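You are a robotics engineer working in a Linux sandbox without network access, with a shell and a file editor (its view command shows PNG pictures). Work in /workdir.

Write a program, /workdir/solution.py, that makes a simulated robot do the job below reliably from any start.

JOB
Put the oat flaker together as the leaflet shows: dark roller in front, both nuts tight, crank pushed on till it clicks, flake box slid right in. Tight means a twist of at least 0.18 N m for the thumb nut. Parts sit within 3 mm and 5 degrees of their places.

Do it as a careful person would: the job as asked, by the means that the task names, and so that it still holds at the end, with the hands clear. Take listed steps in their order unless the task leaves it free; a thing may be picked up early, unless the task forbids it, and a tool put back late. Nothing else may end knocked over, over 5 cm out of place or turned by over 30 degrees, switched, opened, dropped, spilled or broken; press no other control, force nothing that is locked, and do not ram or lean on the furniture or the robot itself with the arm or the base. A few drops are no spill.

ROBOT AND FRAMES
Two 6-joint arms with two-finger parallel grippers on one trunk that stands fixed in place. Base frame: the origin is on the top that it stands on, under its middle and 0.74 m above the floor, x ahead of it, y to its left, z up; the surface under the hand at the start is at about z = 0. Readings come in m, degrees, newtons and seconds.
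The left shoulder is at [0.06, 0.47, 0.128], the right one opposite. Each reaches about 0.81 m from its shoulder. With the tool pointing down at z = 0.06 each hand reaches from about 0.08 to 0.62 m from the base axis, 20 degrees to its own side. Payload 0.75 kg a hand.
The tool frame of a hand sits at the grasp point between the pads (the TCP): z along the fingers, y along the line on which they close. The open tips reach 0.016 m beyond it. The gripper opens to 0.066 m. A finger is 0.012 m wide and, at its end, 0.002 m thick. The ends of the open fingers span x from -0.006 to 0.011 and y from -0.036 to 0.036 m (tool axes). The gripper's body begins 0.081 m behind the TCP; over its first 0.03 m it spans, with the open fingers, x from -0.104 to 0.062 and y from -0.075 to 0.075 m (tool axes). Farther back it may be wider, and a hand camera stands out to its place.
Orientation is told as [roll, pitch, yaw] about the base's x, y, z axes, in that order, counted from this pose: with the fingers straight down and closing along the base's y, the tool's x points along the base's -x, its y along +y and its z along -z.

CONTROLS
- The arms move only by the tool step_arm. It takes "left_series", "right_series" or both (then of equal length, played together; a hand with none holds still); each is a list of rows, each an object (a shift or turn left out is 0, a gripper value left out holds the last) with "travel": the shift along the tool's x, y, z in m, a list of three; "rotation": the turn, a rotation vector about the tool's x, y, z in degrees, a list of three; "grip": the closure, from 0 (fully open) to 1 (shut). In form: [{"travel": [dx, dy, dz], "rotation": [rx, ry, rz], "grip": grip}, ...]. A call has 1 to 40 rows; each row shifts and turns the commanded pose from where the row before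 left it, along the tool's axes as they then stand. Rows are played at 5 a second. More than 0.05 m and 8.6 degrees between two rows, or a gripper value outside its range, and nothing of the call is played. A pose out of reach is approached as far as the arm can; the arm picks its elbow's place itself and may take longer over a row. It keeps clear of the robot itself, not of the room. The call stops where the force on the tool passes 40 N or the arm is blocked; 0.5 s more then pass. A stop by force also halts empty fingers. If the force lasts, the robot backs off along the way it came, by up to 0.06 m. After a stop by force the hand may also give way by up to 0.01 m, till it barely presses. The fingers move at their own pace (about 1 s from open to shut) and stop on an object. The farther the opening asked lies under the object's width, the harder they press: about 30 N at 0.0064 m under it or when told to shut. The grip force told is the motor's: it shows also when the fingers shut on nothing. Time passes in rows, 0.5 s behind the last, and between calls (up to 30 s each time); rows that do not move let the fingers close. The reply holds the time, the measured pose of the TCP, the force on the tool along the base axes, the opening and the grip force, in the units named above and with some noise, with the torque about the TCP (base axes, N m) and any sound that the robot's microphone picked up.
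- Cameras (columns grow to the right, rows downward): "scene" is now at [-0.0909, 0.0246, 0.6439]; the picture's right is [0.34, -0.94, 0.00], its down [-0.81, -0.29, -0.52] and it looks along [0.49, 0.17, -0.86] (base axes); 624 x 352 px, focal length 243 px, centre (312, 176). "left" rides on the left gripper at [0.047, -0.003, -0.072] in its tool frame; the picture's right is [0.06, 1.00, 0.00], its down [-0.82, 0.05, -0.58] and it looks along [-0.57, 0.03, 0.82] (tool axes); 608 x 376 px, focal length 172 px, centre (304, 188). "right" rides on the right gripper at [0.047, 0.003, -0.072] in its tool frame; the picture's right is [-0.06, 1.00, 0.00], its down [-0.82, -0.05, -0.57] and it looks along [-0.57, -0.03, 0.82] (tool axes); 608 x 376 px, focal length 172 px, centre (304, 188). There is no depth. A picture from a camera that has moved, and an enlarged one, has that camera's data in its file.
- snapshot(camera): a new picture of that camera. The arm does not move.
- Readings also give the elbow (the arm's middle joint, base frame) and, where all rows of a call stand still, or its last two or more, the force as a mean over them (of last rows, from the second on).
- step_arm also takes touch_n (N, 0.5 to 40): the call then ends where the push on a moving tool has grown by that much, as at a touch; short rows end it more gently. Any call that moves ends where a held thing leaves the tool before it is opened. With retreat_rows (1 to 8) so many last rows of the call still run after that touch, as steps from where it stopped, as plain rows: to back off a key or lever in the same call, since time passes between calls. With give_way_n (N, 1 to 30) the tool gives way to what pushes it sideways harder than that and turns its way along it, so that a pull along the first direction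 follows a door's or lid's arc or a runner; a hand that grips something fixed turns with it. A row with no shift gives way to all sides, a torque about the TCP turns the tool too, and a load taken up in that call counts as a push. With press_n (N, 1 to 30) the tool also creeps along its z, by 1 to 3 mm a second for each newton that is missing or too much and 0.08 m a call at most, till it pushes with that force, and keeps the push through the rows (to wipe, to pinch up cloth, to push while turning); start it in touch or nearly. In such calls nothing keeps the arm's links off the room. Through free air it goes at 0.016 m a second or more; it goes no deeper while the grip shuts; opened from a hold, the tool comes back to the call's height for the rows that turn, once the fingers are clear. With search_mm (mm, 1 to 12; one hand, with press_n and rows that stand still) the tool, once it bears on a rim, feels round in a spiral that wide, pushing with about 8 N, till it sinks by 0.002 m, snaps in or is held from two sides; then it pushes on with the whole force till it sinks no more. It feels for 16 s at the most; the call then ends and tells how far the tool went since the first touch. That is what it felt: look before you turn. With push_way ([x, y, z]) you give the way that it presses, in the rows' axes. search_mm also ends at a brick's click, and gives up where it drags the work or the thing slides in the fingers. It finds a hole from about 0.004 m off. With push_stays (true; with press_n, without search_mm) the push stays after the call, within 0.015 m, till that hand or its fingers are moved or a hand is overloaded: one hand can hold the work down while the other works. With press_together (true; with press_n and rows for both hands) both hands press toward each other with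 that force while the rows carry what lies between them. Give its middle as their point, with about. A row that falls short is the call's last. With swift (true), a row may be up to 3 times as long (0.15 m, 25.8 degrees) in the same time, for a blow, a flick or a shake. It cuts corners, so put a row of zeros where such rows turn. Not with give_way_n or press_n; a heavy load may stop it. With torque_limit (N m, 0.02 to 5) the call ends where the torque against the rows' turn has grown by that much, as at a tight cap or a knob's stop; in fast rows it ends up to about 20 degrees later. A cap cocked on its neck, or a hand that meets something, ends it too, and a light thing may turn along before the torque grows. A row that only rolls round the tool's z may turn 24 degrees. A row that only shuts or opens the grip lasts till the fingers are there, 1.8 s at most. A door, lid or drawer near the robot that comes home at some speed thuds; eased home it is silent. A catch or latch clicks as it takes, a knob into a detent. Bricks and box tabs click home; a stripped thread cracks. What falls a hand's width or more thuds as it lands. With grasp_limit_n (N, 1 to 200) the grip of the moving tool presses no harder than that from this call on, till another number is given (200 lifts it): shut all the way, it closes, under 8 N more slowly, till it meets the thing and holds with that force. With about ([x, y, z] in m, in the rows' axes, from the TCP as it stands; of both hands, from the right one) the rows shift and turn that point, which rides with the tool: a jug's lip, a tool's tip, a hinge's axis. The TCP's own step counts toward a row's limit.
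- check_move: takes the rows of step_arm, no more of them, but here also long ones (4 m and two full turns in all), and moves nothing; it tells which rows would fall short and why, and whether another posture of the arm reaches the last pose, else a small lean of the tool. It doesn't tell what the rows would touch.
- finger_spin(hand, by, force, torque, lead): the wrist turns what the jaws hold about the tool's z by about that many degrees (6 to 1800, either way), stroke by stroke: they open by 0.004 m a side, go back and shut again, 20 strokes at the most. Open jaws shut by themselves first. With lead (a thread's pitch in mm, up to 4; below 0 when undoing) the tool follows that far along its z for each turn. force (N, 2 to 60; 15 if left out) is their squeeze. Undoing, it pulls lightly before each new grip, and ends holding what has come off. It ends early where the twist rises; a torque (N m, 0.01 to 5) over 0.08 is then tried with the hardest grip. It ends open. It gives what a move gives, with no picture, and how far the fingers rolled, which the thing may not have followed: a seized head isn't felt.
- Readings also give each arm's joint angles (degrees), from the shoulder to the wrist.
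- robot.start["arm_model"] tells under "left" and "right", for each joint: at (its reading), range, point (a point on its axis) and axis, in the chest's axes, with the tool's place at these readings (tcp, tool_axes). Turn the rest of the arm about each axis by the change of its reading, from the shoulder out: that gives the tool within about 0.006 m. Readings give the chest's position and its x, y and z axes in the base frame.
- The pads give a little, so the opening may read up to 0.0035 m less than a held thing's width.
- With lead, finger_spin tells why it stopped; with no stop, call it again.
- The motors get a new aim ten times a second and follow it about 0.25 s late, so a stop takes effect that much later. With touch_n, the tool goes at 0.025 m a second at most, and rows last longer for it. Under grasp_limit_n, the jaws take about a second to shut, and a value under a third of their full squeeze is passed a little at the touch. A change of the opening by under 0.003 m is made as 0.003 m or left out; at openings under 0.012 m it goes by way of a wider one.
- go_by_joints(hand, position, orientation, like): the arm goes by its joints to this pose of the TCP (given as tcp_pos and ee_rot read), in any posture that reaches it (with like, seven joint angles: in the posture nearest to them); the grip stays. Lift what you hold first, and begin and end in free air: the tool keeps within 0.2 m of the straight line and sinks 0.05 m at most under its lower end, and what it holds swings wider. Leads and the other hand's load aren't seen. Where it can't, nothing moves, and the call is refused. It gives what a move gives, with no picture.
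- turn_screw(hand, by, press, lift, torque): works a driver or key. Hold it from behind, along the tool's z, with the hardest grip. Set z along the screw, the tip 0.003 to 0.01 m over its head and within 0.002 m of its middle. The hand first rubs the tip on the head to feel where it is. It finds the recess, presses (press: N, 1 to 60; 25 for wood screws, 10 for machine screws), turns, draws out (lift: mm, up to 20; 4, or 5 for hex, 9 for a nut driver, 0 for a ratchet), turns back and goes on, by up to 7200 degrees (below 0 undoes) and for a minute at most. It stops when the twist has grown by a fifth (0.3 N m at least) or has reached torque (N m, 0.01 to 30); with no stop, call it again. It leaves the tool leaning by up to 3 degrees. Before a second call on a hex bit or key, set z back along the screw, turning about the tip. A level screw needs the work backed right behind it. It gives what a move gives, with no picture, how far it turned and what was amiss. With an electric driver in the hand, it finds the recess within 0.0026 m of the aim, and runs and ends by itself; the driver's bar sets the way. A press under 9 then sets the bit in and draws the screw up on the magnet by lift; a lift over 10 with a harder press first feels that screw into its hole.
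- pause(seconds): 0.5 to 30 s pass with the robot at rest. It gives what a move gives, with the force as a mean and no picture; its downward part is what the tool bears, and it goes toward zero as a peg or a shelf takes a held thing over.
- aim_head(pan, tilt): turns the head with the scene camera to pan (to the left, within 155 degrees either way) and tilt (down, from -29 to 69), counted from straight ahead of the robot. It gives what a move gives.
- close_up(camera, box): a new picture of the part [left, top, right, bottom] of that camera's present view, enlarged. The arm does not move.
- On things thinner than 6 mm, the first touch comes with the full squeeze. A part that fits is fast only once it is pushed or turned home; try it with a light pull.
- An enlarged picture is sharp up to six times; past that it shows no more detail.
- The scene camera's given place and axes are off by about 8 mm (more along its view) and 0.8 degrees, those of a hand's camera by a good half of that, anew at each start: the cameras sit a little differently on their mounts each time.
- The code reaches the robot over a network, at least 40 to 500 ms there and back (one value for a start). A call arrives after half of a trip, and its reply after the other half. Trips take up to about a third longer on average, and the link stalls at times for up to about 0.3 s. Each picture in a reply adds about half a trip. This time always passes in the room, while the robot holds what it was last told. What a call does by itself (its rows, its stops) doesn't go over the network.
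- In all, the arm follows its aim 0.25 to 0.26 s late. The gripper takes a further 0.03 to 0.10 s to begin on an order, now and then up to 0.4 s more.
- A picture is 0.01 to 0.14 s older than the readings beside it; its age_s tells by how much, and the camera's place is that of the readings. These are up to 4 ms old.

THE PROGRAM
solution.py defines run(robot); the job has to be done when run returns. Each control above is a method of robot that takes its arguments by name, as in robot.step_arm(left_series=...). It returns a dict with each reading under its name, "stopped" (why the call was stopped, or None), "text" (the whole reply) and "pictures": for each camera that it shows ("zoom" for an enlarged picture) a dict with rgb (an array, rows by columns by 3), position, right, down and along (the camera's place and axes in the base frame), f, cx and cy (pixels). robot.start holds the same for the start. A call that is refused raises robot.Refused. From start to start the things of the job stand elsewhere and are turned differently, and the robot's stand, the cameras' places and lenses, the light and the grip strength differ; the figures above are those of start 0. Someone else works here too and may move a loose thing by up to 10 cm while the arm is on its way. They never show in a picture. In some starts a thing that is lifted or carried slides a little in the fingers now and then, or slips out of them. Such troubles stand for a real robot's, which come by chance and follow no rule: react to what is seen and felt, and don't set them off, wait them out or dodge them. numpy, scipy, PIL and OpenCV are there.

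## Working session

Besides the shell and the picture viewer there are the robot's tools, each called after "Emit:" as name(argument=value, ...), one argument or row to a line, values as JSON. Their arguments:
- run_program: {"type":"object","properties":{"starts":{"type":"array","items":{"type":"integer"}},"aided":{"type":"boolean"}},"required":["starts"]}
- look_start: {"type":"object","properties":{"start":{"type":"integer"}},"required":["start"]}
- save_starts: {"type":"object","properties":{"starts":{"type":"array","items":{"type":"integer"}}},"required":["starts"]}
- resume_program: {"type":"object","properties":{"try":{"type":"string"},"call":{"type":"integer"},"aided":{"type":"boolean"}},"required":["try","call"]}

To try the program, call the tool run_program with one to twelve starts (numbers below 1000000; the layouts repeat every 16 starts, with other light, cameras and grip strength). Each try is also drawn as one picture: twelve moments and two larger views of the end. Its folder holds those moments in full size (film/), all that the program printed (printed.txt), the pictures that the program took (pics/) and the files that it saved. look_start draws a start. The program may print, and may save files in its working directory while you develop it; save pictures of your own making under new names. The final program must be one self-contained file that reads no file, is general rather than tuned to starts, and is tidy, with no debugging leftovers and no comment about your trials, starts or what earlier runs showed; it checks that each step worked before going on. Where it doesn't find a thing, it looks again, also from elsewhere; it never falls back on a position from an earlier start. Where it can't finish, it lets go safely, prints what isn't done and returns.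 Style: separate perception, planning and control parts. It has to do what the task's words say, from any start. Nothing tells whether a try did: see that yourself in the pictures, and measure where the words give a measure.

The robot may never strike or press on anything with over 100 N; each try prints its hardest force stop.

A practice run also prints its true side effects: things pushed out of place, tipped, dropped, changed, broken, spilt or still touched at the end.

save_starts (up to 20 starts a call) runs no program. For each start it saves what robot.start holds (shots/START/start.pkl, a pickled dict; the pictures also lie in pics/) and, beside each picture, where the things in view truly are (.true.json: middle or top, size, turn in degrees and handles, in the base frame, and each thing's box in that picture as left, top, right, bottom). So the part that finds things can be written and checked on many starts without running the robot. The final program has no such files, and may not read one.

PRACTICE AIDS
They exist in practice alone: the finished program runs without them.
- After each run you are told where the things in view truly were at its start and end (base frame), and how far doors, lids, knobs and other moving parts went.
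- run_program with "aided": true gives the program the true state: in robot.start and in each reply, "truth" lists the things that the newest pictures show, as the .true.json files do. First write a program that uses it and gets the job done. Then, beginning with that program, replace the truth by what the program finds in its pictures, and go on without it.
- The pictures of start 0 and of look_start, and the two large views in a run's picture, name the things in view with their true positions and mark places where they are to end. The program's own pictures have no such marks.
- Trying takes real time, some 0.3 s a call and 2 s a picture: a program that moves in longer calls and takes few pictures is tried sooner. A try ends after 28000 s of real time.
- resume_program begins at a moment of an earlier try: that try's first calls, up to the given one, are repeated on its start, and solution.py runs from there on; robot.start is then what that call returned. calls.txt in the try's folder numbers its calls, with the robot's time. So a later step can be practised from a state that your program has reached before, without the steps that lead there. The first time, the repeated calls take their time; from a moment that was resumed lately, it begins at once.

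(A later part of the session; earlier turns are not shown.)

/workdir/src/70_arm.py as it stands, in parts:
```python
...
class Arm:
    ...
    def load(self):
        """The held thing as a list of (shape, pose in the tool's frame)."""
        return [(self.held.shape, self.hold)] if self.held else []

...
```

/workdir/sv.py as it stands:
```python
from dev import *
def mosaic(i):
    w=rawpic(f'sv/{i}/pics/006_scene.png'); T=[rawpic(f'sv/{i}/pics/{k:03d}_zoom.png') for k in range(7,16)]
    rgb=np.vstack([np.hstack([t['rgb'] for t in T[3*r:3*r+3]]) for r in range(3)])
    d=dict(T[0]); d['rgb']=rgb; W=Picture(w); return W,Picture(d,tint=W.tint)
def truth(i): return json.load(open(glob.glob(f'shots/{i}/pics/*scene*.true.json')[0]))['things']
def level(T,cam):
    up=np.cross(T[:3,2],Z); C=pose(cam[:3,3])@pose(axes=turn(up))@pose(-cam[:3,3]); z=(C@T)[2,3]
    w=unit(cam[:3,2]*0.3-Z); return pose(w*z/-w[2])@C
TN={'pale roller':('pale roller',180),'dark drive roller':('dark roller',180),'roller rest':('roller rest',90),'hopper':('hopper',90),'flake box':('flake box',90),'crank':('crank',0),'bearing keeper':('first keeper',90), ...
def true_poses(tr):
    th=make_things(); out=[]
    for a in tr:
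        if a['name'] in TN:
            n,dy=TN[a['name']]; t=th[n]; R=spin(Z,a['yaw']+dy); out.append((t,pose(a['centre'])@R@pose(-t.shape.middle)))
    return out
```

```bash
cd /workdir && ls runs/008_start9 runs/008_start9/pics | head -30; ls shots | tr '\n' ' '; ls shots/9 shots/9/pics; python -c "
import json;d=json.load(open('shots/9/pics/000_scene.true.json'));print(d if isinstance(d,dict) else d[:3])" | cut -c1-900; cat p1.py | head -30; ls sv
```

```text
runs/008_start9:
calls.txt
film
film.png
log.pkl
pics
printed.txt
solution.py

runs/008_start9/pics:
000_left.json
000_left.png
000_right.json
000_right.png
000_scene.json
000_scene.png
004_left.json
004_left.png
005_right.json
005_right.png
006_scene.json
006_scene.png
007_zoom.json
007_zoom.png
008_zoom.json
008_zoom.png
009_zoom.json
009_zoom.png
010_zoom.json
010_zoom.png
0 1 10 11 12 13 14 15 2 3 4 5 6 7 8 9 shots/9:
pics
start.pkl

shots/9/pics:
000_left.json
000_left.png
000_left.true.json
000_right.json
000_right.png
000_right.true.json
000_scene.json
000_scene.png
000_scene.true.json
{'time_s': 0.0, 'things': [{'name': 'dark drive roller', 'centre': [0.216, 0.128, 0.026], 'size': [0.036, 0.036, 0.129], 'yaw': -171.0, 'tilt': 90, 'foot_top_z': [0.007, 0.045], 'box': [269, 158, 315, 172]}, {'name': 'pale roller', 'centre': [0.289, 0.149, 0.026], 'size': [0.036, 0.036, 0.112], 'yaw': -171.0, 'tilt': 90, 'foot_top_z': [0.007, 0.045], 'box': [272, 136, 310, 149]}, {'name': 'bearing keeper', 'centre': [0.296, -0.139, 0.024], 'size': [0.016, 0.06, 0.048], 'yaw': 73.0, 'tilt': 0, 'foot_top_z': [0.0, 0.048], 'box': [383, 145, 398, 169]}, {'name': 'bearing keeper', 'centre': [0.383, 0.165, 0.024], 'size': [0.016, 0.06, 0.048], 'yaw': 144.0, 'tilt': 0, 'foot_top_z': [0.0, 0.048], 'box': [284, 105, 301, 127]}, {'name':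 'hopper', 'centre': [0.451, -0.207, 0.028], 'size': [0.094, 0.18, 0.056], 'yaw': 84.0, 'tilt': 0, 'foot_top_z': [0.0, 0.056], 'box': [393, 99, 430, 151]}, {'name'
from sv import *
import time
Wd=pickle.load(open('tmp/worlds.pkl','rb'))
class A:
    def __init__(s,st,h): s.side=h; s.linkage=Linkage(st,h); s.gauge=Gauge(s.linkage)
st=pickle.load(open('shots/0/start.pkl','rb')); arms=[A(st,h) for h in HANDS]
def world(i):
    th=make_things(); tp=true_poses(truth(i)); off=[Wd[i]['pale roller'][:3,3]-T[:3,3] for t,T in tp if t.name=='pale roller'][0]*[1,1,0]
    for n,T in Wd[i].items():
        if T is not None: th[n].pose=pose(-off)@T
    for k in ('keeper','nut'):
        L=[T for t,T in tp if t.name=='first '+k]
        if len(L)==2: th['first '+k].pose,th['second '+k].pose=L
    for (j,x,y,a) in ((5,.488,.135,-11),(12,.492,.063,50),(13,.561,.097,-98)):
        if i==j: th['second keeper'].pose=pose([x,y,0])@spin(Z,a+90)
    return th
def lean(T): return np.degrees(np.arccos(min(1,-T[2,2])))
if __name__=='__main__':
  for i in map(int,sys.argv[1:] or range(16)):
    th=world(i); B=th['body'].pose; walls=[WALL_Y,-WALL_Y]; line=''; t0=time.time()
    for n,f in (('dark roller',lambda:roller_fitting(-SLOT_X,10,(0,))),('pale roller',lambda:roller_fitting(SLOT_X,19,(0,180))),('first keeper',lambda:keeper_fitting(walls)),('second keeper',lambda:keeper_fitting(walls)),('hopper',hopper_fitting),('first nut',lambda:nut_fitting(STUD_X)),('second nut',lambda:nut_fitting(-STUD_X))):
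        t=th[n]; line+=' |'+n[:2]+n.split()[-1][0]
        if t.pose is None: continue
        for k in range(3):
            try: p=Planner(arms,t,f(),B,[(STAND,np.eye(4))]+[(o.shape,o.pose) for o in th.values() if o is not t and o.pose is not None]).plan()
            except Trouble as e: line+=' '+str(e); break
            line+=' %s%.1f/%d'%(p.arm.side[0],p.cost,lean(t.pose@p.twin@p.grasp.tool))
            if p.spot is None:
                t.pose=B@p.seat
                if 'keeper' in n: walls.remove(round(p.seat[1,3]/MM)); line+='w'*(p.grasp.width>50)
0
1
10
11
12
13
14
15
2
3
4
5
6
7
8
9
```

```bash
cd /workdir; ls; wc -l src/*.py; cat build.sh; cat x_dev.py; cat l.sh
```

```text
an1.py
an2.py
an3.py
ba1.py
build.sh
dev.py
dimfit.py
e1.py
e2.py
e3.py
e4.py
grid.py
k1.py
l.sh
m.py
mont.py
p1.py
pics
runs
s1.py
s2.py
s3.py
s4.py
shots
solution.py
src
start0
sv
sv.py
t1.py
t10.py
t11.py
t12.py
t13.py
t2.py
t3.py
t4.py
t5.py
t6.py
t7.py
t8.py
t9.py
tmp
util.py
x_base.py
x_dev.py
x_e1.py
x_e2.py
x_i1.py
x_k1.py
x_n1.py
x_n2.py
x_n3.py
x_n4.py
x_n5.py
x_rig.py
x_run.py
   93 src/10_geometry.py
  247 src/20_shapes.py
  270 src/30_vision.py
  147 src/35_search.py
  121 src/50_kinematics.py
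  114 src/55_paths.py
  198 src/60_grasps.py
  157 src/70_arm.py
  309 src/80_bench.py
  182 src/90_job.py
 1838 total
#!/bin/bash
# build.sh LAST [run step] ; env X=extra file
cd /workdir
cat src/*.py x_dev.py $X > solution.py
if [ -n "$2" ]; then echo "RESUME=('$2',$3)"; grep "CHECKPOINT s$3" runs/$2/log.txt >&2; else echo "RESUME=None"; fi >> solution.py
echo "LAST=$1" >> solution.py
python -c "import ast;ast.parse(open('solution.py').read())"


import pickle, os, time, traceback
np.set_printoptions(precision=2,suppress=True,linewidth=200)
_log=[]; _n=[0,0.0]; _last=[None]
def fmt(tw): return '[%5.1f %5.1f %5.1f |%5.2f %5.2f %5.2f]'%tuple(np.r_[tw[:3]/MM,tw[3:]/DEG])
def where(T): return '(%.0f %.0f %.0f %.0f°)'%(*(T[:3,3]/MM),heading(T))
def say(*a,level=0):
    s='%d %3.0f '%tuple(_n)+' '.join(map(str,a)); open('log.txt','a').write(s+'\n')
def keep(pic,items,screens,again=False):
    if not again or _last[0] is None or _last[0][0] is not pic: _last[0]=(pic,cv2.resize(pic.rgb[:,:,::-1].astype(np.uint8),None,fx=2,fy=2,interpolation=cv2.INTER_CUBIC))
    im=_last[0][1]
    for sh,T in items:
        idx=visible_edges(pic,sh,T,screens,most=700)
        for u,v in (pic.project(apply(T,sh.points[idx]))+0.5)*2-0.5: cv2.circle(im,(int(round(u*16)),int(round(v*16))),11,(255,0,0) if sh is BODY else (0,0,255),-1,cv2.LINE_AA,4)
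    cv2.imwrite('k%03d.jpg'%_n[0],im)
    pickle.dump(dict(rgb=pic.rgb.astype(np.uint8),camera=pic.camera,f=pic.f,cx=pic.cx+.5,cy=pic.cy+.5,tint=pic.tint,items=[(_name(s),T) for s,T in items],screens=[(_name(s),T,m) for s,T,m in screens]),open('k%03d%s.pkl'%(_n[0],'b'*again),'wb'))
def _name(s):
    for k,v in globals().items():
        if v is s: return k
    return round(s.pieces[0].corners[4:,1].min()*2000-.3)
class Proxy:
    def __init__(s,robot,start): s._r=robot; s.start=start; s.Refused=robot.Refused
    def __getattr__(s,name):
        def f(**k):
            r=getattr(s._r,name)(**k); _n[0]+=1
            if 'time_s' in r: _n[1]=r['time_s']
            extra=[l for l in r['text'].split('\n') if not l.startswith(('time_s','left_','right_','chest','head pan','left joints','right joints'))] if name not in('snapshot','close_up') else []
            if extra: say('   !!',name,' / '.join(extra))
            return r
        return f
def dump(job,name):
    st=dict(start=job.robot.start,n=list(_n),job={k:v for k,v in job.__dict__.items() if k not in('robot','arms','things','body','wide')},
        things={n:{k:v for k,v in t.__dict__.items() if k in('pose','seated','clues')}|({'plan':(job.arms.index(t.plan.arm),t.plan.grasp.__dict__,t.plan.twin,t.plan.seat)} if getattr(t,'plan',None) else {}) for n,t in job.things.items()},
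        arms=[({k:v for k,v in a.__dict__.items() if k not in('robot','linkage','gauge','held')},a.gauge.state,a.gauge.covariance,a.held and a.held.name) for a in job.arms])
    pickle.dump(st,open(name+'.state','wb')); say('CHECKPOINT',name,'call',_n[0])
def restore(robot,path):
    st=pickle.load(open(path,'rb')); job=Job(Proxy(robot,st['start'])); job.__dict__.update(st['job']); _n[:]=st['n']
    for n,d in st['things'].items(): job.things[n].__dict__.update(d)
    for a,(d,x,P,h) in zip(job.arms,st['arms']): a.__dict__.update(d); a.gauge._set(x); a.gauge.covariance=P; a.held=h and job.things[h]
    for t in job.things.values():
        if getattr(t,'plan',None):
            a,g,tw,se=t.plan; G=Grasp(g['tool'],g['width'],g['cost']); t.plan=Plan(0,job.arms[a],G,tw,se)
    for a in job.arms:
        if a.held and getattr(a,'taken',None) is None: a.taken=a.hold
    job.picture(None)
    return job
def run(robot):
    if RESUME: job=restore(robot,'/workdir/runs/%s/s%d.state'%RESUME)
    else: job=Job(Proxy(robot,dict(robot.start)))
    try:
        for i,step in enumerate(job.steps()):
            if RESUME and i<={20:5,21:6}.get(RESUME[1],RESUME[1]) or i>LAST: continue
            job.insist(step); dump(job,'s%d'%i)
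        if 'extra' in globals(): extra(job)
    except Exception: 
        say(traceback.format_exc()); print(traceback.format_exc()[-150:])
#!/bin/bash
# l.sh [run] [grep -v pattern]
d=$(ls -d /workdir/runs/${1}* | tail -1); echo $d
grep -vE "  move${2:+|$2}" $d/log.txt | sed 's/  */ /g; s/\[ /[/g' | cut -c1-170
```

```bash
cd /workdir; cat src/10_geometry.py src/20_shapes.py
```

```text
import functools
import itertools

import cv2
import numpy as np
from scipy.spatial.transform import Rotation

MM = 0.001
DEG = np.pi / 180
X, Y, Z = np.eye(3)
HANDS = ("left", "right")


class Trouble(Exception):
    """A step did not work out."""


# ======================================================================================
# Geometry: poses are 4 x 4 matrices, twists are (shift, rotation vector)
# ======================================================================================

def turn(vector):
    return Rotation.from_rotvec(vector).as_matrix()


def rotvec(matrix):
    return Rotation.from_matrix(matrix[:3, :3]).as_rotvec()


def pose(place=(0, 0, 0), axes=None):
    T = np.eye(4)
    T[:3, 3] = place
    if axes is not None:
        T[:3, :3] = axes
    return T


def shift(x=0.0, y=0.0, z=0.0):
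    """A pure shift, given in millimetres."""
    return pose(np.array([x, y, z], float) * MM)


def spin(axis, degrees):
    return pose(axes=turn(axis * degrees * DEG))


def inv(T):
    return pose(-T[:3, :3].T @ T[:3, 3], T[:3, :3].T)


def apply(T, points):
    return np.asarray(points) @ T[:3, :3].T + T[:3, 3]


def nudge(T, twist):
    """Shift T and turn it about its own origin, both along the outer frame's axes."""
    return pose(T[:3, 3] + twist[:3], turn(twist[3:]) @ T[:3, :3])


def gap(start, end):
    """The twist that nudges start into end."""
    return np.r_[end[:3, 3] - start[:3, 3], rotvec(end[:3, :3] @ start[:3, :3].T)]


def carry(start, end):
    """The matrix that restates a twist about the point start as one about the point end."""
    M = np.eye(6)
    M[:3, 3:] = np.cross(np.eye(3), end - start).T
    return M


def turned(T):
    """The matrix that restates a twist along T's axes as one along the outer frame's."""
    return np.kron(np.eye(2), T[:3, :3])


def norm(vector):
    return float(np.linalg.norm(vector))


def unit(vector):
    return vector / np.maximum(np.linalg.norm(vector, axis=-1, keepdims=True), 1e-12)


def heading(T):
    """The direction of T's x axis seen from above, in degrees."""
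    return np.arctan2(T[1, 0], T[0, 0]) / DEG


def spread(mm, degrees):
    """Standard deviations of a twist."""
    return np.r_[np.ones(3) * mm * MM, np.ones(3) * degrees * DEG]


# ======================================================================================
# Shapes: every thing is a union of convex pieces; sizes are in millimetres
# ======================================================================================

class Piece:
    """The convex solid between two polygons that have equally many corners."""

    def __init__(self, low, high, stuff):
        low, high = np.array(low, float) * MM, np.array(high, float) * MM
        self.stuff = stuff
        self.corners = np.vstack([low, high])
        count = len(low)
        ahead = np.roll(np.arange(count), -1)
        sides = np.cross(high[ahead] - low, high - low[ahead])
        caps = [np.cross(ring[1] - ring[0], ring[2] - ring[1]) for ring in (low, high)]
        normals = unit(np.vstack([sides, unit(np.array(caps) / MM ** 2)]) / MM ** 2)
        anchors = np.vstack([low, low[:1], high[:1]])
        outward = np.sign(np.sum(normals * (anchors - self.corners.mean(0)), axis=1))
        self.normals = normals * outward[:, None]
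        self.offsets = np.sum(self.normals * anchors, axis=1)
        self.edges = []
        for i, j in enumerate(ahead):
            n = self.normals
            self.edges += [(low[i], low[j], n[i], n[count]), (high[i], high[j], n[i], n[count + 1]),
                           (low[j], high[j], n[i], n[j])]

    def holds(self, points):
        return np.all(points @ self.normals.T <= self.offsets, axis=-1)

    def hides(self, eye, points, margin):
        """Which points lie behind this piece, grown by margin, when seen from eye."""
        room = self.offsets + margin - self.normals @ eye
        rate = (points - eye) @ self.normals.T
        with np.errstate(divide="ignore", invalid="ignore"):
            cut = room / rate
        enter = np.where(rate < 0, cut, 0).max(1)
        leave = np.where(rate > 0, cut, 1).min(1)
        return enter < np.minimum(leave, 1)


def at_level(outline, axis, level):
    return np.insert(np.array(outline, float), axis, level, axis=1)


def prism(outline, axis, span, stuff, far_outline=None):
    far = outline if far_outline is None else far_outline
    return Piece(at_level(outline, axis, span[0]), at_level(far, axis, span[1]), stuff)


def oblong(a, b):
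    return [(a[0], b[0]), (a[1], b[0]), (a[1], b[1]), (a[0], b[1])]


def block(x, y, z, stuff):
    return prism(oblong(x, y), 2, z, stuff)


def circle(centre, radius, count=32):
    angles = np.arange(count) * 2 * np.pi / count
    return np.array(centre) + radius * np.c_[np.cos(angles), np.sin(angles)]


def rod(axis, centre, radius, span, stuff):
    return prism(circle(centre, radius, 32 if radius > 5 else 20), axis, span, stuff)


def rim(axis, centre, radius, level, facing, stuff):
    """The edge round a hole in a face whose normal points along facing (+1 or -1) times the axis."""
    ring = at_level(circle(centre, radius, 24), axis, level) * MM
    inward = unit(ring.mean(0) - ring)
    return [(ring[i - 1], ring[i], np.eye(3)[axis] * facing, inward[i], stuff) for i in range(len(ring))]


def opening(half_x, half_y, level, stuff):
    """The edge round an oblong opening in a top face."""
    ring = at_level(oblong((-half_x, half_x), (-half_y, half_y)), 2, level) * MM
    return [(ring[i - 1], ring[i], Z, unit(ring.mean(0) - (ring[i - 1] + ring[i]) / 2), stuff) for i in range(4)]


def thinned(points, spacing):
    return points[np.unique(np.round(points / spacing), axis=0, return_index=True)[1]]


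class Shape:
    """Pieces, and points along those of their edges that can show in a picture."""

    def __init__(self, pieces, rims=(), spacing=1.0):
        self.pieces = pieces
        self.corners = np.vstack([piece.corners for piece in pieces])
        self.middle = (self.corners.min(0) + self.corners.max(0)) / 2
        self.radius = np.linalg.norm(self.corners - self.middle, axis=1).max()
        self.stuffs = sorted({piece.stuff for piece in pieces})
        edges = [edge + (piece.stuff,) for piece in pieces for edge in piece.edges]
        rows = []
        for index, (a, b, first, second, stuff) in enumerate(edges + list(rims)):
            count = max(1, round(norm(b - a) / (spacing * MM)))
            for part in (np.arange(count) + 0.5) / count:
                rows.append(np.r_[a + part * (b - a), unit(b - a), first, second,
                                  self.stuffs.index(stuff), index >= len(edges)])
        rows = np.array(rows)
        self.skin = thinned(np.vstack([self.corners, rows[:, :3]]), 5 * MM)
        rows = rows[(rows[:, 13] > 0) | self._stands_out(rows[:, :3], rows[:, 3:6], rows[:, 6:9], rows[:, 9:12])]
        self.points, self.tangents, self.first, self.second = np.split(rows[:, :12], 4, axis=1)
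        self.stuff = rows[:, 12].astype(int)
        self.sharp = np.sum(self.first * self.second, axis=1) < np.cos(30 * DEG)

    def _stands_out(self, points, tangents, first, second):
        """Edges that no other piece covers or carries on."""
        covered = np.zeros(len(points), bool)
        for own, other in ((first, second), (second, first)):
            along = unit(np.cross(tangents, own))
            along *= -np.sign(np.sum(along * other, axis=1))[:, None]
            probe = points + 0.3 * MM * along + 0.1 * MM * own
            for piece in self.pieces:
                covered |= piece.holds(probe)
        return ~covered

    def hides(self, eye, points, margin):
        hidden = np.zeros(len(points), bool)
        for piece in self.pieces:
            hidden |= piece.hides(eye, points, margin)
        return hidden

    def distance(self, points):
        """How far the points lie outside the shape, at the least; below 0 inside."""
        return np.min([(points @ piece.normals.T - piece.offsets).max(1) for piece in self.pieces], axis=0)


PLATE_TOP, SLOT_FLOOR, WALL_TOP, BLOCK_TOP, STUD_TOP = 6, 93.2, 140, 152, 168
SLOT_X, WALL_Y, STUD_X = 18.5, 39, 76
AXLE_Z, SHAFT_END, LID, NUT_SEAT = SLOT_FLOOR + 4.5, 73, 4, 157.7


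def make_body():
    """Origin on the table between the slots; x to the back, the crank's side is -y."""
    pieces = [block((-125, 90), (-70, 70), (0, PLATE_TOP), "wood")]
    for side in ((31, 47), (-47, -31)):
        outlines = [oblong((-90, 90), (PLATE_TOP, SLOT_FLOOR)),
                    [(-13, SLOT_FLOOR), (13, SLOT_FLOOR), (13, WALL_TOP - 6), (10.1, WALL_TOP),
                     (-10.1, WALL_TOP), (-13, WALL_TOP - 6)]]
        for end in (1, -1):
            outlines.append([(24 * end, SLOT_FLOOR), (90 * end, SLOT_FLOOR), (90 * end, WALL_TOP),
                             (26.9 * end, WALL_TOP), (24 * end, WALL_TOP - 6)])
        pieces += [prism(outline, 1, side, "wood") for outline in outlines]
    pieces += [block((-90, -62), (-31, 31), (100, BLOCK_TOP), "wood"),
               block((62, 90), (-31, 31), (PLATE_TOP, BLOCK_TOP), "wood")]
    pieces += [rod(2, (x, 0), 3, (BLOCK_TOP, STUD_TOP), "steel") for x in (-STUD_X, STUD_X)]
    return Shape(pieces, spacing=2.0)


def make_roller(stuff, drives):
    """Origin in the middle of the drum, the shaft along y; the crank's end is -y."""
    pieces = [rod(1, (0, 0), 18, (-29, 29), stuff), rod(1, (0, 0), 4.5, (-SHAFT_END if drives else -56, 56), "steel")]
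    return Shape(pieces + ([rod(1, (0, 0), 8.3, (-55.8, -50), "brass")] if drives else []))


def make_keeper():
    """Origin between the feet, the bar along x."""
    pieces = [block((-30, 30), (-8, 8), (37, 48), "white")]
    for x in (-SLOT_X, SLOT_X):
        leg = [(x - 5, 37), (x - 5, 3.5), (x - 3.8, 0), (x + 3.8, 0), (x + 5, 3.5), (x + 5, 37)]
        pieces.append(prism(leg, 1, (-8, 8), "white"))
    return Shape(pieces)


def make_hopper():
    """Origin under the middle of the lid, the holes along x."""
    mouth = oblong((-36, 36), (-28, 28))
    pieces = [block((-90, 90), (-47, 47), (0, LID), "green"), prism(mouth, 2, (30, 56), "green"),
              prism(oblong((-14, 14), (-14, 14)), 2, (LID, 30), "green", mouth)]
    holes = [edge for x in (-STUD_X, STUD_X) for edge in rim(2, (x, 0), 3.45, LID, 1, "green")]
    return Shape(pieces, holes + opening(33, 25, 56, "green"), spacing=1.5)


def make_nut():
    """Origin in the middle of the lower face."""
    chamfer = prism(circle((0, 0), 13), 2, (13.1, 14), "brass", circle((0, 0), 12.1))
    return Shape([rod(2, (0, 0), 13, (4.9, 13.1), "brass"), chamfer, rod(2, (0, 0), 6.8, (0, 4.9), "brass")],
                 rim(2, (0, 0), 4.1, 14, 1, "brass"))


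def make_crank():
    """Origin in the mouth of the socket, which faces +y; the arm runs along x."""
    return Shape([rod(1, (0, 0), 9.8, (-28, 0), "black"), block((0, 68.5), (-27.5, -22.5), (-6.7, 6.7), "black"),
                  rod(1, (62, 0), 10.1, (-77.5, -27.5), "red")])


def make_box():
    """Origin under the middle of the tray; the knob is at -x."""
    return Shape([block((-75, 75), (-29, 29), (0, 43.5), "wood"), block((-103, -75), (-8, 8), (16, 35), "red")],
                 opening(70.2, 24.2, 43.5, "wood"), spacing=1.5)


def make_rest():
    """The board that the rollers lie on; origin under its middle."""
    return Shape([block((-70, 70), (-40, 40), (0, 12), "wood")], spacing=2.0)


def make_leaflet():
    """Origin in the middle of the lower edge; the sheet leans back along x."""
    sheet = prism([(0, 1), (150, 265), (153, 264), (3, 1)], 1, (-210, 210), "white")
    return Shape([sheet, block((3, 193), (-210, 210), (0, 1), "white")], spacing=5.0)


def make_stand():
    """The robot's own camera mast and the feet of its arms."""
    pieces = [rod(2, (0, 0), 52, (0, 25), "black"), rod(2, (0, 0), 38, (25, 70), "black"),
              prism(circle((0, 0), 28), 2, (70, 500), "black", circle((-80, 0), 28))]
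    for y in (470, -470):
        pieces += [rod(2, (60, y), 108, (0, 20), "black"), rod(2, (60, y), 70, (20, 160), "black")]
    return Shape(pieces, spacing=30.0)


FINGER_TIP, PAD_X, FULL_OPENING = 15.5, 3.5, 66


def finger(opening, side, back):
    """The tapering part of a finger in the tool's frame, from back to the tip."""
    tip, slope = np.array([-0.8, 9.0, 0.15, 1.75]), np.array([-0.347, 0.211, 0.093, 0.412])
    ends = [oblong(v[:2], side * (opening / 2 + v[2:])) for v in (tip + slope * (FINGER_TIP - back), tip)]
    return prism(ends[0], 2, (back, FINGER_TIP), "black", ends[1])


def make_fingertips(opening):
    """The straight front parts of the fingers; only their outline shows in a picture."""
    shape = Shape([finger(opening, side, -25) for side in (1, -1)])
    shape.sharp[:] = False
    return shape


@functools.lru_cache(maxsize=None)
def make_hand(opening, whole=True):
    """The fingers in the tool's frame; whole adds the rail, the cameras and the motor."""
    pieces = []
    for side in (1, -1):
        pieces += [finger(opening, side, -48),
                   block((-23, 25), side * (opening / 2 + np.array([6, 31])), (-81, -45), "black")]
    if whole:
        pieces += [block((-24, 24), (-75, 75), (-111, -81), "black"), block((24, 62), (-13, 13), (-100, -64), "black"),
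                   block((-113, -56), (-24, 24), (-140, -94), "black"), block((-60, 32), (-35, 35), (-180, -111), "black")]
    return Shape(pieces, spacing=5.0)


BODY, KEEPER, HOPPER, NUT, CRANK, BOX = make_body(), make_keeper(), make_hopper(), make_nut(), make_crank(), make_box()
DARK_ROLLER, PALE_ROLLER = make_roller("black", True), make_roller("white", False)
REST, LEAFLET, STAND = make_rest(), make_leaflet(), make_stand()
```

```bash
cd /workdir; cat src/30_vision.py src/35_search.py
```

```text
# ======================================================================================
# Perception: pictures, colours, and fitting shapes to what the pictures show
# ======================================================================================

HUES = {"wood": (-63, -26, 0.13), "brass": (-110, -64, 0.15), "red": (-24, 12, 0.38), "green": (-166, -120, 0.16)}


class Picture:
    """A picture with its camera's pose; tint is the table top's colour in that camera."""

    def __init__(self, data, camera=None, tint=None):
        self.f, self.cx, self.cy = data["f"], data["cx"] - 0.5, data["cy"] - 0.5
        self.camera = camera
        if camera is None:
            axes = Rotation.from_matrix(np.c_[data["right"], data["down"], data["along"]]).as_matrix()
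            self.camera = pose(data["position"], axes)
        self.rgb = np.asarray(data["rgb"], np.float32)
        self.height, self.width = self.rgb.shape[:2]
        self.smooth = cv2.GaussianBlur(self.rgb, (0, 0), 0.7)
        self.tone = np.log(self.smooth + 25)
        self.valid = np.ones((self.height, self.width), bool)
        self.tint = self.table_colour() if tint is None else tint

    def chroma(self):
        level = np.log(self.smooth + 8)
        return level[..., 0] - level[..., 1], level[..., 2] - level[..., 1], self.smooth[..., 1]

    def table_colour(self):
        red, blue, green = self.chroma()
        top = (red < -0.2) & (blue > -0.17) & (green > 50)
        return np.median([red[top], blue[top], green[top]], axis=1) if top.sum() > 500 else np.array([-0.37, 0, 110])

    def mask(self, stuff):
        """The pixels that have this stuff's colour, with the table top as the measure of the light."""
        red, blue, green = self.chroma()
        red, blue, light = red - self.tint[0] - 0.35, blue - self.tint[1] + 0.025, green / self.tint[2]
        hue, depth = np.arctan2(blue, red) / DEG, np.hypot(red, blue)
        if stuff in HUES:
            low, high, least = HUES[stuff]
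            return (hue > low) & (hue < high) & (depth > least) & (self.smooth.max(2) > 14)
        if stuff == "black":
            return (light < 0.25) | (light < 0.7) & (depth < 0.22)
        return (light > 0.75) & (depth < 0.17)

    def towards(self, point, radius, size):
        """What a camera at the same place would see that has a ball round point fill a square picture."""
        sight = point - self.camera[:3, 3]
        right = unit(np.cross(self.camera[:3, 1], sight))
        axes = np.c_[right, np.cross(unit(sight), right), unit(sight)]
        f = size / 2 * norm(sight) / radius
        grid = np.stack(np.meshgrid(*[(np.arange(size) + 0.5 - size / 2) / f] * 2) + (np.ones((size, size)),), axis=2)
        pixels = self.project(self.camera[:3, 3] + grid @ axes.T)
        source = cv2.GaussianBlur(self.rgb, (0, 0), 0.35 * self.f / f) if self.f > 1.5 * f else self.rgb
        view = Picture(dict(rgb=sample(source, pixels), f=f, cx=size / 2, cy=size / 2),
                       pose(self.camera[:3, 3], axes), self.tint)
        view.valid = self.shows(pixels)
        return view

    def project(self, points):
        local = apply(inv(self.camera), points)
        depth = np.maximum(local[..., 2:], 1e-3)
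        return local[..., :2] / depth * self.f + (self.cx, self.cy)

    def rays(self, pixels):
        flat = (np.asarray(pixels, float) - (self.cx, self.cy)) / self.f
        return np.insert(flat, 2, 1.0, axis=-1) @ self.camera[:3, :3].T

    def on_level(self, pixels, z):
        rays, eye = self.rays(pixels), self.camera[:3, 3]
        return eye + rays * (z - eye[2]) / np.minimum(rays[..., 2:], -1e-3)

    def pixel_size(self, point):
        return max((point - self.camera[:3, 3]) @ self.camera[:3, 2], 0.03) / self.f

    def shows(self, pixels, border=0):
        return np.all((pixels > border) & (pixels < np.array([self.width, self.height]) - 1 - border), axis=-1)

    def outline(self, shape, T, stuff=None, grow=0):
        """The mask of the pixels that the shape covers."""
        mask = np.zeros((self.height, self.width), np.uint8)
        for piece in shape.pieces:
            if stuff is None or piece.stuff == stuff:
                corners = apply(T, piece.corners)
                if np.max((corners - self.camera[:3, 3]) @ self.camera[:3, 2]) < 0:
                    continue
                pixels = np.clip(self.project(corners), -2e4, 2e4)
                cv2.fillConvexPoly(mask, cv2.convexHull(np.round(pixels * 8).astype(np.int32)), 1, shift=3)
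        return cv2.dilate(mask, np.ones((2 * grow + 1,) * 2, np.uint8)) if grow else mask


def sample(image, pixels):
    pixels = pixels.astype(np.float32)
    return cv2.remap(image, pixels[..., 0], pixels[..., 1], cv2.INTER_LINEAR, borderMode=cv2.BORDER_REPLICATE)


def visible_edges(picture, shape, T, screens, most=500):
    """Indices of the shape's edge points that the picture shows; screens are (shape, pose, margin)."""
    eye = apply(inv(T), picture.camera[:3, 3])
    sight = unit(eye - shape.points)
    a, b = np.sum(sight * shape.first, axis=1), np.sum(sight * shape.second, axis=1)
    chosen = np.where(shape.sharp, np.maximum(a, b) > 0.05, a * b < 0)
    chosen &= np.abs(np.sum(sight * shape.tangents, axis=1)) < 0.97
    local = apply(inv(picture.camera) @ T, shape.points)
    pixels = picture.project(apply(T, shape.points))
    index = np.flatnonzero(chosen & picture.shows(pixels, 3) & (local[:, 2] > 0.02))
    if len(index) > 2 * most:
        index = index[np.linspace(0, len(index) - 1, 2 * most).astype(int)]
    index = index[~shape.hides(eye, shape.points[index] + MM * sight[index], -0.05 * MM)]
    for other, place, margin in screens:
        into = inv(place) @ T
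        lifted = shape.points[index] + (MM + max(margin, 0)) * sight[index]
        index = index[~other.hides(apply(into, eye), apply(into, lifted), margin)]
    return index


class Trace:
    """The colour steps that lie across a shape's edges in one picture."""

    def __init__(self, picture, shape, T, screens, reach):
        self.picture = picture
        index = visible_edges(picture, shape, T, screens)
        self.points = shape.points[index]
        self.count = len(index)
        if not self.count:
            return
        self.pixels = picture.project(apply(T, self.points))
        along = unit(picture.project(apply(T, self.points + 1e-4 * shape.tangents[index])) - self.pixels)
        self.across = np.c_[-along[:, 1], along[:, 0]]
        offsets = np.arange(-reach - 2, reach + 3)
        line = self.pixels[:, None] + offsets[None, :, None] * self.across[:, None]
        tone = sum(sample(picture.tone, line + k * along[:, None]) for k in (-2, -1, 0, 1, 2)) / 5
        step = np.linalg.norm(tone[:, 2:] - tone[:, :-2], axis=2)
        before, here, after = step[:, :-2], step[:, 1:-1], step[:, 2:]
        peak = (here >= before) & (here > after) & (here > 0.04) & picture.shows(line[:, 2:-2])
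        self.offsets = offsets[2:-2] + 0.5 * (after - before) / np.maximum(2 * here - before - after, 1e-6)
        self.strength = np.where(peak, here / (here + 0.15), 0)

    def match(self, T, width):
        """Per edge point: how far off the likeliest step lies, its weight, and the rate per twist of T."""
        camera, world = self.picture.camera, apply(T, self.points)
        moved = np.sum((self.picture.project(world) - self.pixels) * self.across, axis=1)
        miss = self.offsets - moved[:, None]
        weight = self.strength * np.exp(-0.5 * (miss / width) ** 2)
        best = np.arange(self.count), weight.argmax(1)
        local = apply(inv(camera), world)
        pull = np.c_[self.across, -np.sum(self.across * local[:, :2], axis=1) / local[:, 2]]
        pull = (pull * self.picture.f / local[:, 2:]) @ camera[:3, :3].T
        return miss[best], weight[best], np.c_[pull, np.cross(world - T[:3, 3], pull)]


class Fit:
    """A fitted pose, what the pictures alone tell of it, and the share of its edges that were found."""

    def __init__(self, T, information, support, count):
        self.pose, self.information, self.support, self.count = T, information, support, count

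    def covariance(self):
        return np.linalg.inv(self.information + np.diag(spread(100, 30) ** -2))


def fit_shape(pictures, shape, guess, doubt, screens=(), widths=(6, 3, 1.5, 1.0), start=None):
    """Move the shape from guess, which is trusted to within doubt, until its edges lie on the pictures'."""
    T = guess if start is None else start
    prior = np.diag(1 / doubt ** 2) if doubt.ndim == 1 else np.linalg.inv(doubt)
    information, found, count = np.zeros((6, 6)), 0, 0
    for width in widths:
        traces = [Trace(picture, shape, T, screens, int(2.5 * width + 2)) for picture in pictures]
        traces = [trace for trace in traces if trace.count]
        for _ in range(5):
            information, push, found, count = np.zeros((6, 6)), np.zeros(6), 0, 0
            for trace in traces:
                miss, weight, rate = trace.match(T, width)
                found += np.sum((weight > 0) & (np.abs(miss) < 1.5))
                count += trace.count
                weight = weight * min(1.0, 60 / trace.count) / width ** 2
                information += rate.T @ (rate * weight[:, None])
                push += rate.T @ (weight * miss)
            T = nudge(T, np.linalg.solve(information + prior, push + prior @ gap(T, guess)))
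    return Fit(T, information, found / max(count, 1), count)


def match_outline(view, shape, poses, screens, slack):
    """Slide the shape's coloured outline, in each of the poses, up to slack pixels over the view.

    Gives (score, pose, pixel shift) for each pose, the best first. A score of 1 means that all of the outline
    has the right colour and nothing round it has."""
    eye, middle = view.camera[:3, 3], apply(poses[0], shape.middle)
    stuffs = [stuff for stuff in shape.stuffs if stuff != "steel"]
    clear, votes = view.valid.copy(), {stuff: view.mask(stuff) for stuff in stuffs}
    for other, place, _ in screens:
        skin = apply(place, other.skin)
        if skin[:, 2].max() > min(middle[2], eye[2]) and np.linalg.norm(skin - eye, axis=1).min() < norm(middle - eye):
            clear &= view.outline(other, place, grow=1) == 0
        for stuff in set(stuffs) & set(other.stuffs):
            votes[stuff] &= view.outline(other, place, stuff, grow=1) == 0
    votes = {stuff: np.pad((mask & clear).astype(np.float32), slack) for stuff, mask in votes.items()}
    unseen = np.pad((~clear).astype(np.float32), slack, constant_values=1)
    results = []
    for T in poses:
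        whole = view.outline(shape, T)
        total, shares = 0, 0
        for stuff in stuffs:
            inner = view.outline(shape, T, stuff)
            ring = cv2.dilate(inner, np.ones((9, 9), np.uint8)) & ~whole
            if inner.sum() < 8:
                continue
            weights = (inner / inner.sum() - ring / max(ring.sum(), 1)).astype(np.float32)
            hidden = cv2.matchTemplate(unseen, (inner / inner.sum()).astype(np.float32), cv2.TM_CCORR)
            share = np.sqrt(inner.sum())
            total += share * cv2.matchTemplate(votes[stuff], weights, cv2.TM_CCORR) / np.sqrt(np.maximum(1 - hidden, 0.2))
            shares += share
        if shares:
            _, score, _, where = cv2.minMaxLoc(total / shares)
            results.append((score, T, np.array(where) - slack))
    return sorted(results, key=lambda result: -result[0])


def swing(view, pixels):
    """The turn about the camera that moves the middle of the view by so many pixels."""
    return view.camera @ pose(axes=turn(np.array([-pixels[1], pixels[0], 0]) / view.f)) @ inv(view.camera)


def catch(picture, shape, guess, screens):
    """The shape's pose in a picture whose camera may be turned by several degrees from where it is read."""
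    view = picture.towards(apply(guess, shape.middle), 1.35 * shape.radius, 120)
    rolls = [view.camera @ spin(Z, roll) @ inv(view.camera) @ guess for roll in range(-9, 10, 3)]
    fits = [fit_shape([picture], shape, swing(view, pixels) @ T, spread(15, 5), screens, (8, 6, 4, 3, 2, 1.5, 1, 1))
            for _, T, pixels in match_outline(view, shape, rolls, screens, 18)[:3]]
    return max(fits, key=lambda fit: fit.support, default=Fit(guess, np.zeros((6, 6)), 0, 0))


def track(picture, shape, guess, doubt, screens):
    """Fit a shape whose pose is known to within the covariance doubt, searching as widely as that calls for."""
    sizes = np.sqrt(np.diag(doubt))
    play = sizes[:3].max() + 0.5 * sizes[3:].max() * shape.radius
    rough = np.clip(play / picture.pixel_size(apply(guess, shape.middle)), 2, 12)
    fits = [fit_shape([picture], shape, guess, doubt, screens, np.geomspace(rough, 1, 5))]
    if fits[0].support < 0.85:
        fits.append(fit_shape([picture], shape, guess, 4 * doubt, screens, np.geomspace(2.5 * rough, 1, 8)))
    return max(fits, key=lambda fit: fit.support)


def track_nut(picture, guess, doubt, screens, start):
    """Fit a nut in an enlarged picture. Either edge of its chamfer can pass for the other, so try several distances."""
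    ray = unit(start[:3, 3] - picture.camera[:3, 3])
    fits = [fit_shape([picture], NUT, guess, doubt, screens, (9, 6, 4, 2.5, 1.5, 1.2), pose(ray * mm * MM) @ start)
            for mm in (0, -3, 3, -7, 7)]
    return max(fits, key=lambda fit: fit.support)


def find_mount(data, nominal, opening):
    """Where a hand's camera truly sits in the tool's frame, from the outline of the fingers in its picture."""
    picture, fingers = Picture(data, nominal), make_fingertips(opening)
    dark = (picture.rgb.max(2) < 0.4 * picture.tint[2]).astype(np.float32) - 0.5
    u, v = np.round(picture.project(np.array([PAD_X, 0, FINGER_TIP]) * MM)).astype(int)
    rows, columns, slack = slice(v - 27, v + 48), slice(u - 115, u + 115), 30
    starts = []
    for depth in range(-9, 10, 3):
        T = pose(nominal[:3, 2] * depth * MM)
        inner = picture.outline(fingers, T).astype(np.float32)
        pattern = (2 * inner - cv2.dilate(inner, np.ones((15, 15))))[rows, columns]
        window = dark[rows.start - slack:rows.stop + slack, columns.start - slack:columns.stop + slack]
        _, score, _, where = cv2.minMaxLoc(cv2.matchTemplate(window, pattern, cv2.TM_CCORR))
        across = nominal[:3, :2] @ (np.array(where) - slack) * picture.pixel_size(FINGER_TIP * MM * Z)
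        starts.append((score / np.abs(pattern).sum(), pose(across) @ T))
    fits = [fit_shape([picture], fingers, T, spread(4, 0.01), widths=(4, 3, 2, 1.5, 1, 1))
            for _, T in sorted(starts, key=lambda start: -start[0])[:3]]
    best = max(fits, key=lambda fit: fit.support)
    return inv(best.pose) @ nominal, best.support


# ======================================================================================
# Perception: finding things on the table
# ======================================================================================

TABLE = np.array([[-0.03, -0.56], [0.72, 0.62]])
FLAT = np.array([1, 1, 0.15, 0.15, 0.15, 1])


class Thing:
    """Something on the table: its shape, the colour that gives it away, and the ways in which it can lie."""

    def __init__(self, name, shape, stuff, period, rests):
        self.name, self.shape, self.stuff, self.period, self.rests = name, shape, stuff, period, rests
        self.fixture = shape in (BODY, LEAFLET, REST)
        self.doubt = spread(5, 6) * FLAT + (spread(4, 0) * [0, 0, 1, 0, 0, 0] if "roller" in name and not self.fixture else 0)
        self.mark = next(piece for piece in shape.pieces if piece.stuff == stuff).corners.mean(0)
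        self.convincing = 0.3 if shape is REST else 0.4
        self.pose, self.seated, self.clues = None, False, []

    def lose(self, near):
        """Forget the pose; near is where to look first."""
        self.pose, self.seated, self.clues = None, False, [near * [1, 1, 0]]

    def reach(self):
        """The radius round the middle of its coloured patch within which all of it lies, with room to spare."""
        return 1.4 * np.linalg.norm(self.shape.corners - self.mark, axis=1).max() + 0.012


def lying(shape, T):
    """The shape turned by T and set down on the table."""
    return pose(-Z * apply(T, shape.corners)[:, 2].min()) @ T


def make_things():
    up = np.eye(4)
    over, sides = spin(X, 180), [spin(X, 90), spin(X, -90)]
    rollers = [shift(z=24)]
    things = [Thing("body", BODY, "wood", 360, [up]), Thing("leaflet", LEAFLET, "white", 360, [up]),
              Thing("pale roller", PALE_ROLLER, "white", 180, rollers),
              Thing("dark roller", DARK_ROLLER, "black", 360, rollers),
              Thing("hopper", HOPPER, "green", 180, [up]),
              Thing("flake box", BOX, "wood", 360, [up] + [lying(BOX, T) for T in sides]),
              Thing("crank", CRANK, "red", 360, [shift(z=10), shift(z=10) @ over]),
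              Thing("roller rest", REST, "wood", 180, [up])]
    for which in ("first", "second"):
        things += [Thing(which + " keeper", KEEPER, "white", 180, [up] + [lying(KEEPER, T) for T in (sides[0], over)]),
                   Thing(which + " nut", NUT, "brass", 15, [up])]
    return {thing.name: thing for thing in things}


def on_table(points):
    return np.all((points[..., :2] > TABLE[0]) & (points[..., :2] < TABLE[1]), axis=-1)


def free_mask(picture, stuff, level, screens):
    """Pixels of the stuff's colour that lie over the table and belong to none of the screens."""
    pixels = np.stack(np.meshgrid(np.arange(picture.width), np.arange(picture.height)), axis=2)
    mask = picture.mask(stuff) & on_table(picture.on_level(pixels, level))
    for shape, T, margin in screens:
        mask &= picture.outline(shape, T, grow=int(margin > 0) + 1) == 0
    return mask


def seeds(picture, thing, screens):
    """Places on the table where patches of the thing's colour show, those of the likeliest size first."""
    rest = thing.rests[0]
    level = apply(rest, thing.mark)[2]
    mask = cv2.morphologyEx(free_mask(picture, thing.stuff, level, screens).astype(np.uint8), cv2.MORPH_CLOSE,
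                            np.ones((3, 3), np.uint8))
    _, _, stats, centres = cv2.connectedComponentsWithStats(mask)
    found = []
    for area, centre in zip(stats[1:, cv2.CC_STAT_AREA], centres[1:]):
        place = picture.on_level(centre, level)
        guess = pose(place - apply(rest, thing.mark)) @ rest
        share = area / max(picture.outline(thing.shape, guess, thing.stuff).sum(), 1)
        if area >= 5 and 0.08 < share < 4:
            found.append((abs(np.log(share)), place))
    return [place for _, place in sorted(found, key=lambda seed: seed[0])[:6]]


def match_on_table(picture, thing, rest, seed, screens):
    """The best (score, pose) pairs for the thing lying near the seed."""
    mark = apply(rest, thing.mark)
    seed = picture.on_level(picture.project(seed), mark[2])
    view = picture.towards(seed, thing.reach(), 96)
    yaws = np.arange(0, thing.period if rest is thing.rests[0] else 360, 15 if thing.shape.radius < 0.06 else 7.5)
    guesses = [pose(seed) @ spin(Z, yaw) @ pose(-mark) @ rest for yaw in yaws]
    return [(score, pose(view.on_level(view.project(seed) + pixels, seed[2]) - seed) @ T)
            for score, T, pixels in match_outline(view, thing.shape, guesses, screens, 20)[:3]]


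def merit(picture, shape, fit, screens):
    """How well a fit agrees with the picture, in its edges and in its colours: from 0 to 1."""
    if fit.count < 20:
        return 0
    view = picture.towards(apply(fit.pose, shape.middle), 1.3 * shape.radius, 96)
    colours = match_outline(view, shape, [fit.pose], screens, 0)
    return fit.support * colours[0][0] if colours else 0


def recognise(picture, thing, rest, seed, screens):
    """(merit, pose) of the best fit for the thing lying near the seed."""
    results = [(0, None)]
    for score, guess in match_on_table(picture, thing, rest, seed, screens):
        if score > 0.2:
            rough = np.clip((2 * MM + 0.04 * thing.shape.radius) / picture.pixel_size(seed), 2, 14)
            fit = fit_shape([picture], thing.shape, guess, 1.3 * thing.doubt, screens, np.geomspace(rough, 1, 7))
            results.append((merit(picture, thing.shape, fit, screens), fit.pose))
    return max(results, key=lambda result: result[0])


def still_there(picture, thing, screens):
    """False if much of the thing's place is in view and does not have its colour."""
    inner = picture.outline(thing.shape, thing.pose, thing.stuff) > 0
    shown = inner.copy()
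    for shape, T, _ in screens:
        if shape is not REST:
            shown &= picture.outline(shape, T, grow=1) == 0
    return shown.sum() <= 0.5 * inner.sum() or picture.mask(thing.stuff)[shown].mean() > 0.3


def fit_standing(picture, shape, seed, upright, doubt, screens):
    """Fit a large thing that stands round the seed, turned by up to 45 degrees from the pose upright."""
    view = picture.towards(seed, 1.3 * shape.radius, 120)
    guesses = [pose(seed) @ spin(Z, yaw) @ pose(-seed) @ upright for yaw in range(-45, 46, 5)]
    fits = []
    for _, T, pixels in match_outline(view, shape, guesses, screens, 25)[:4]:
        guess = pose(view.on_level(view.project(seed) + pixels, seed[2]) - seed) @ T
        fits.append(fit_shape([picture], shape, guess, doubt, screens, np.geomspace(11, 1, 9)))
    return max(fits, key=lambda fit: fit.support)


def broadest_patch(picture, stuff, level, size, screens):
    """The place over the table round which most of the stuff's colour shows."""
    mask = free_mask(picture, stuff, level, screens).astype(np.float32)
    side = int(size / picture.pixel_size(np.array([0.4, 0, level])))
    return picture.on_level(np.array(cv2.minMaxLoc(cv2.blur(mask, (side, side)))[3]), level)


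def levelling(camera, body):
    """The correction to a camera's pose that makes the body, as that camera sees it, stand on the table."""
    eye = camera[:3, 3]
    upright = pose(eye) @ pose(axes=turn(np.cross(body[:3, 2], Z))) @ pose(-eye)
    way = 0.3 * camera[:3, 2] - Z
    return pose(-way * (upright @ body)[2, 3] / way[2]) @ upright
```

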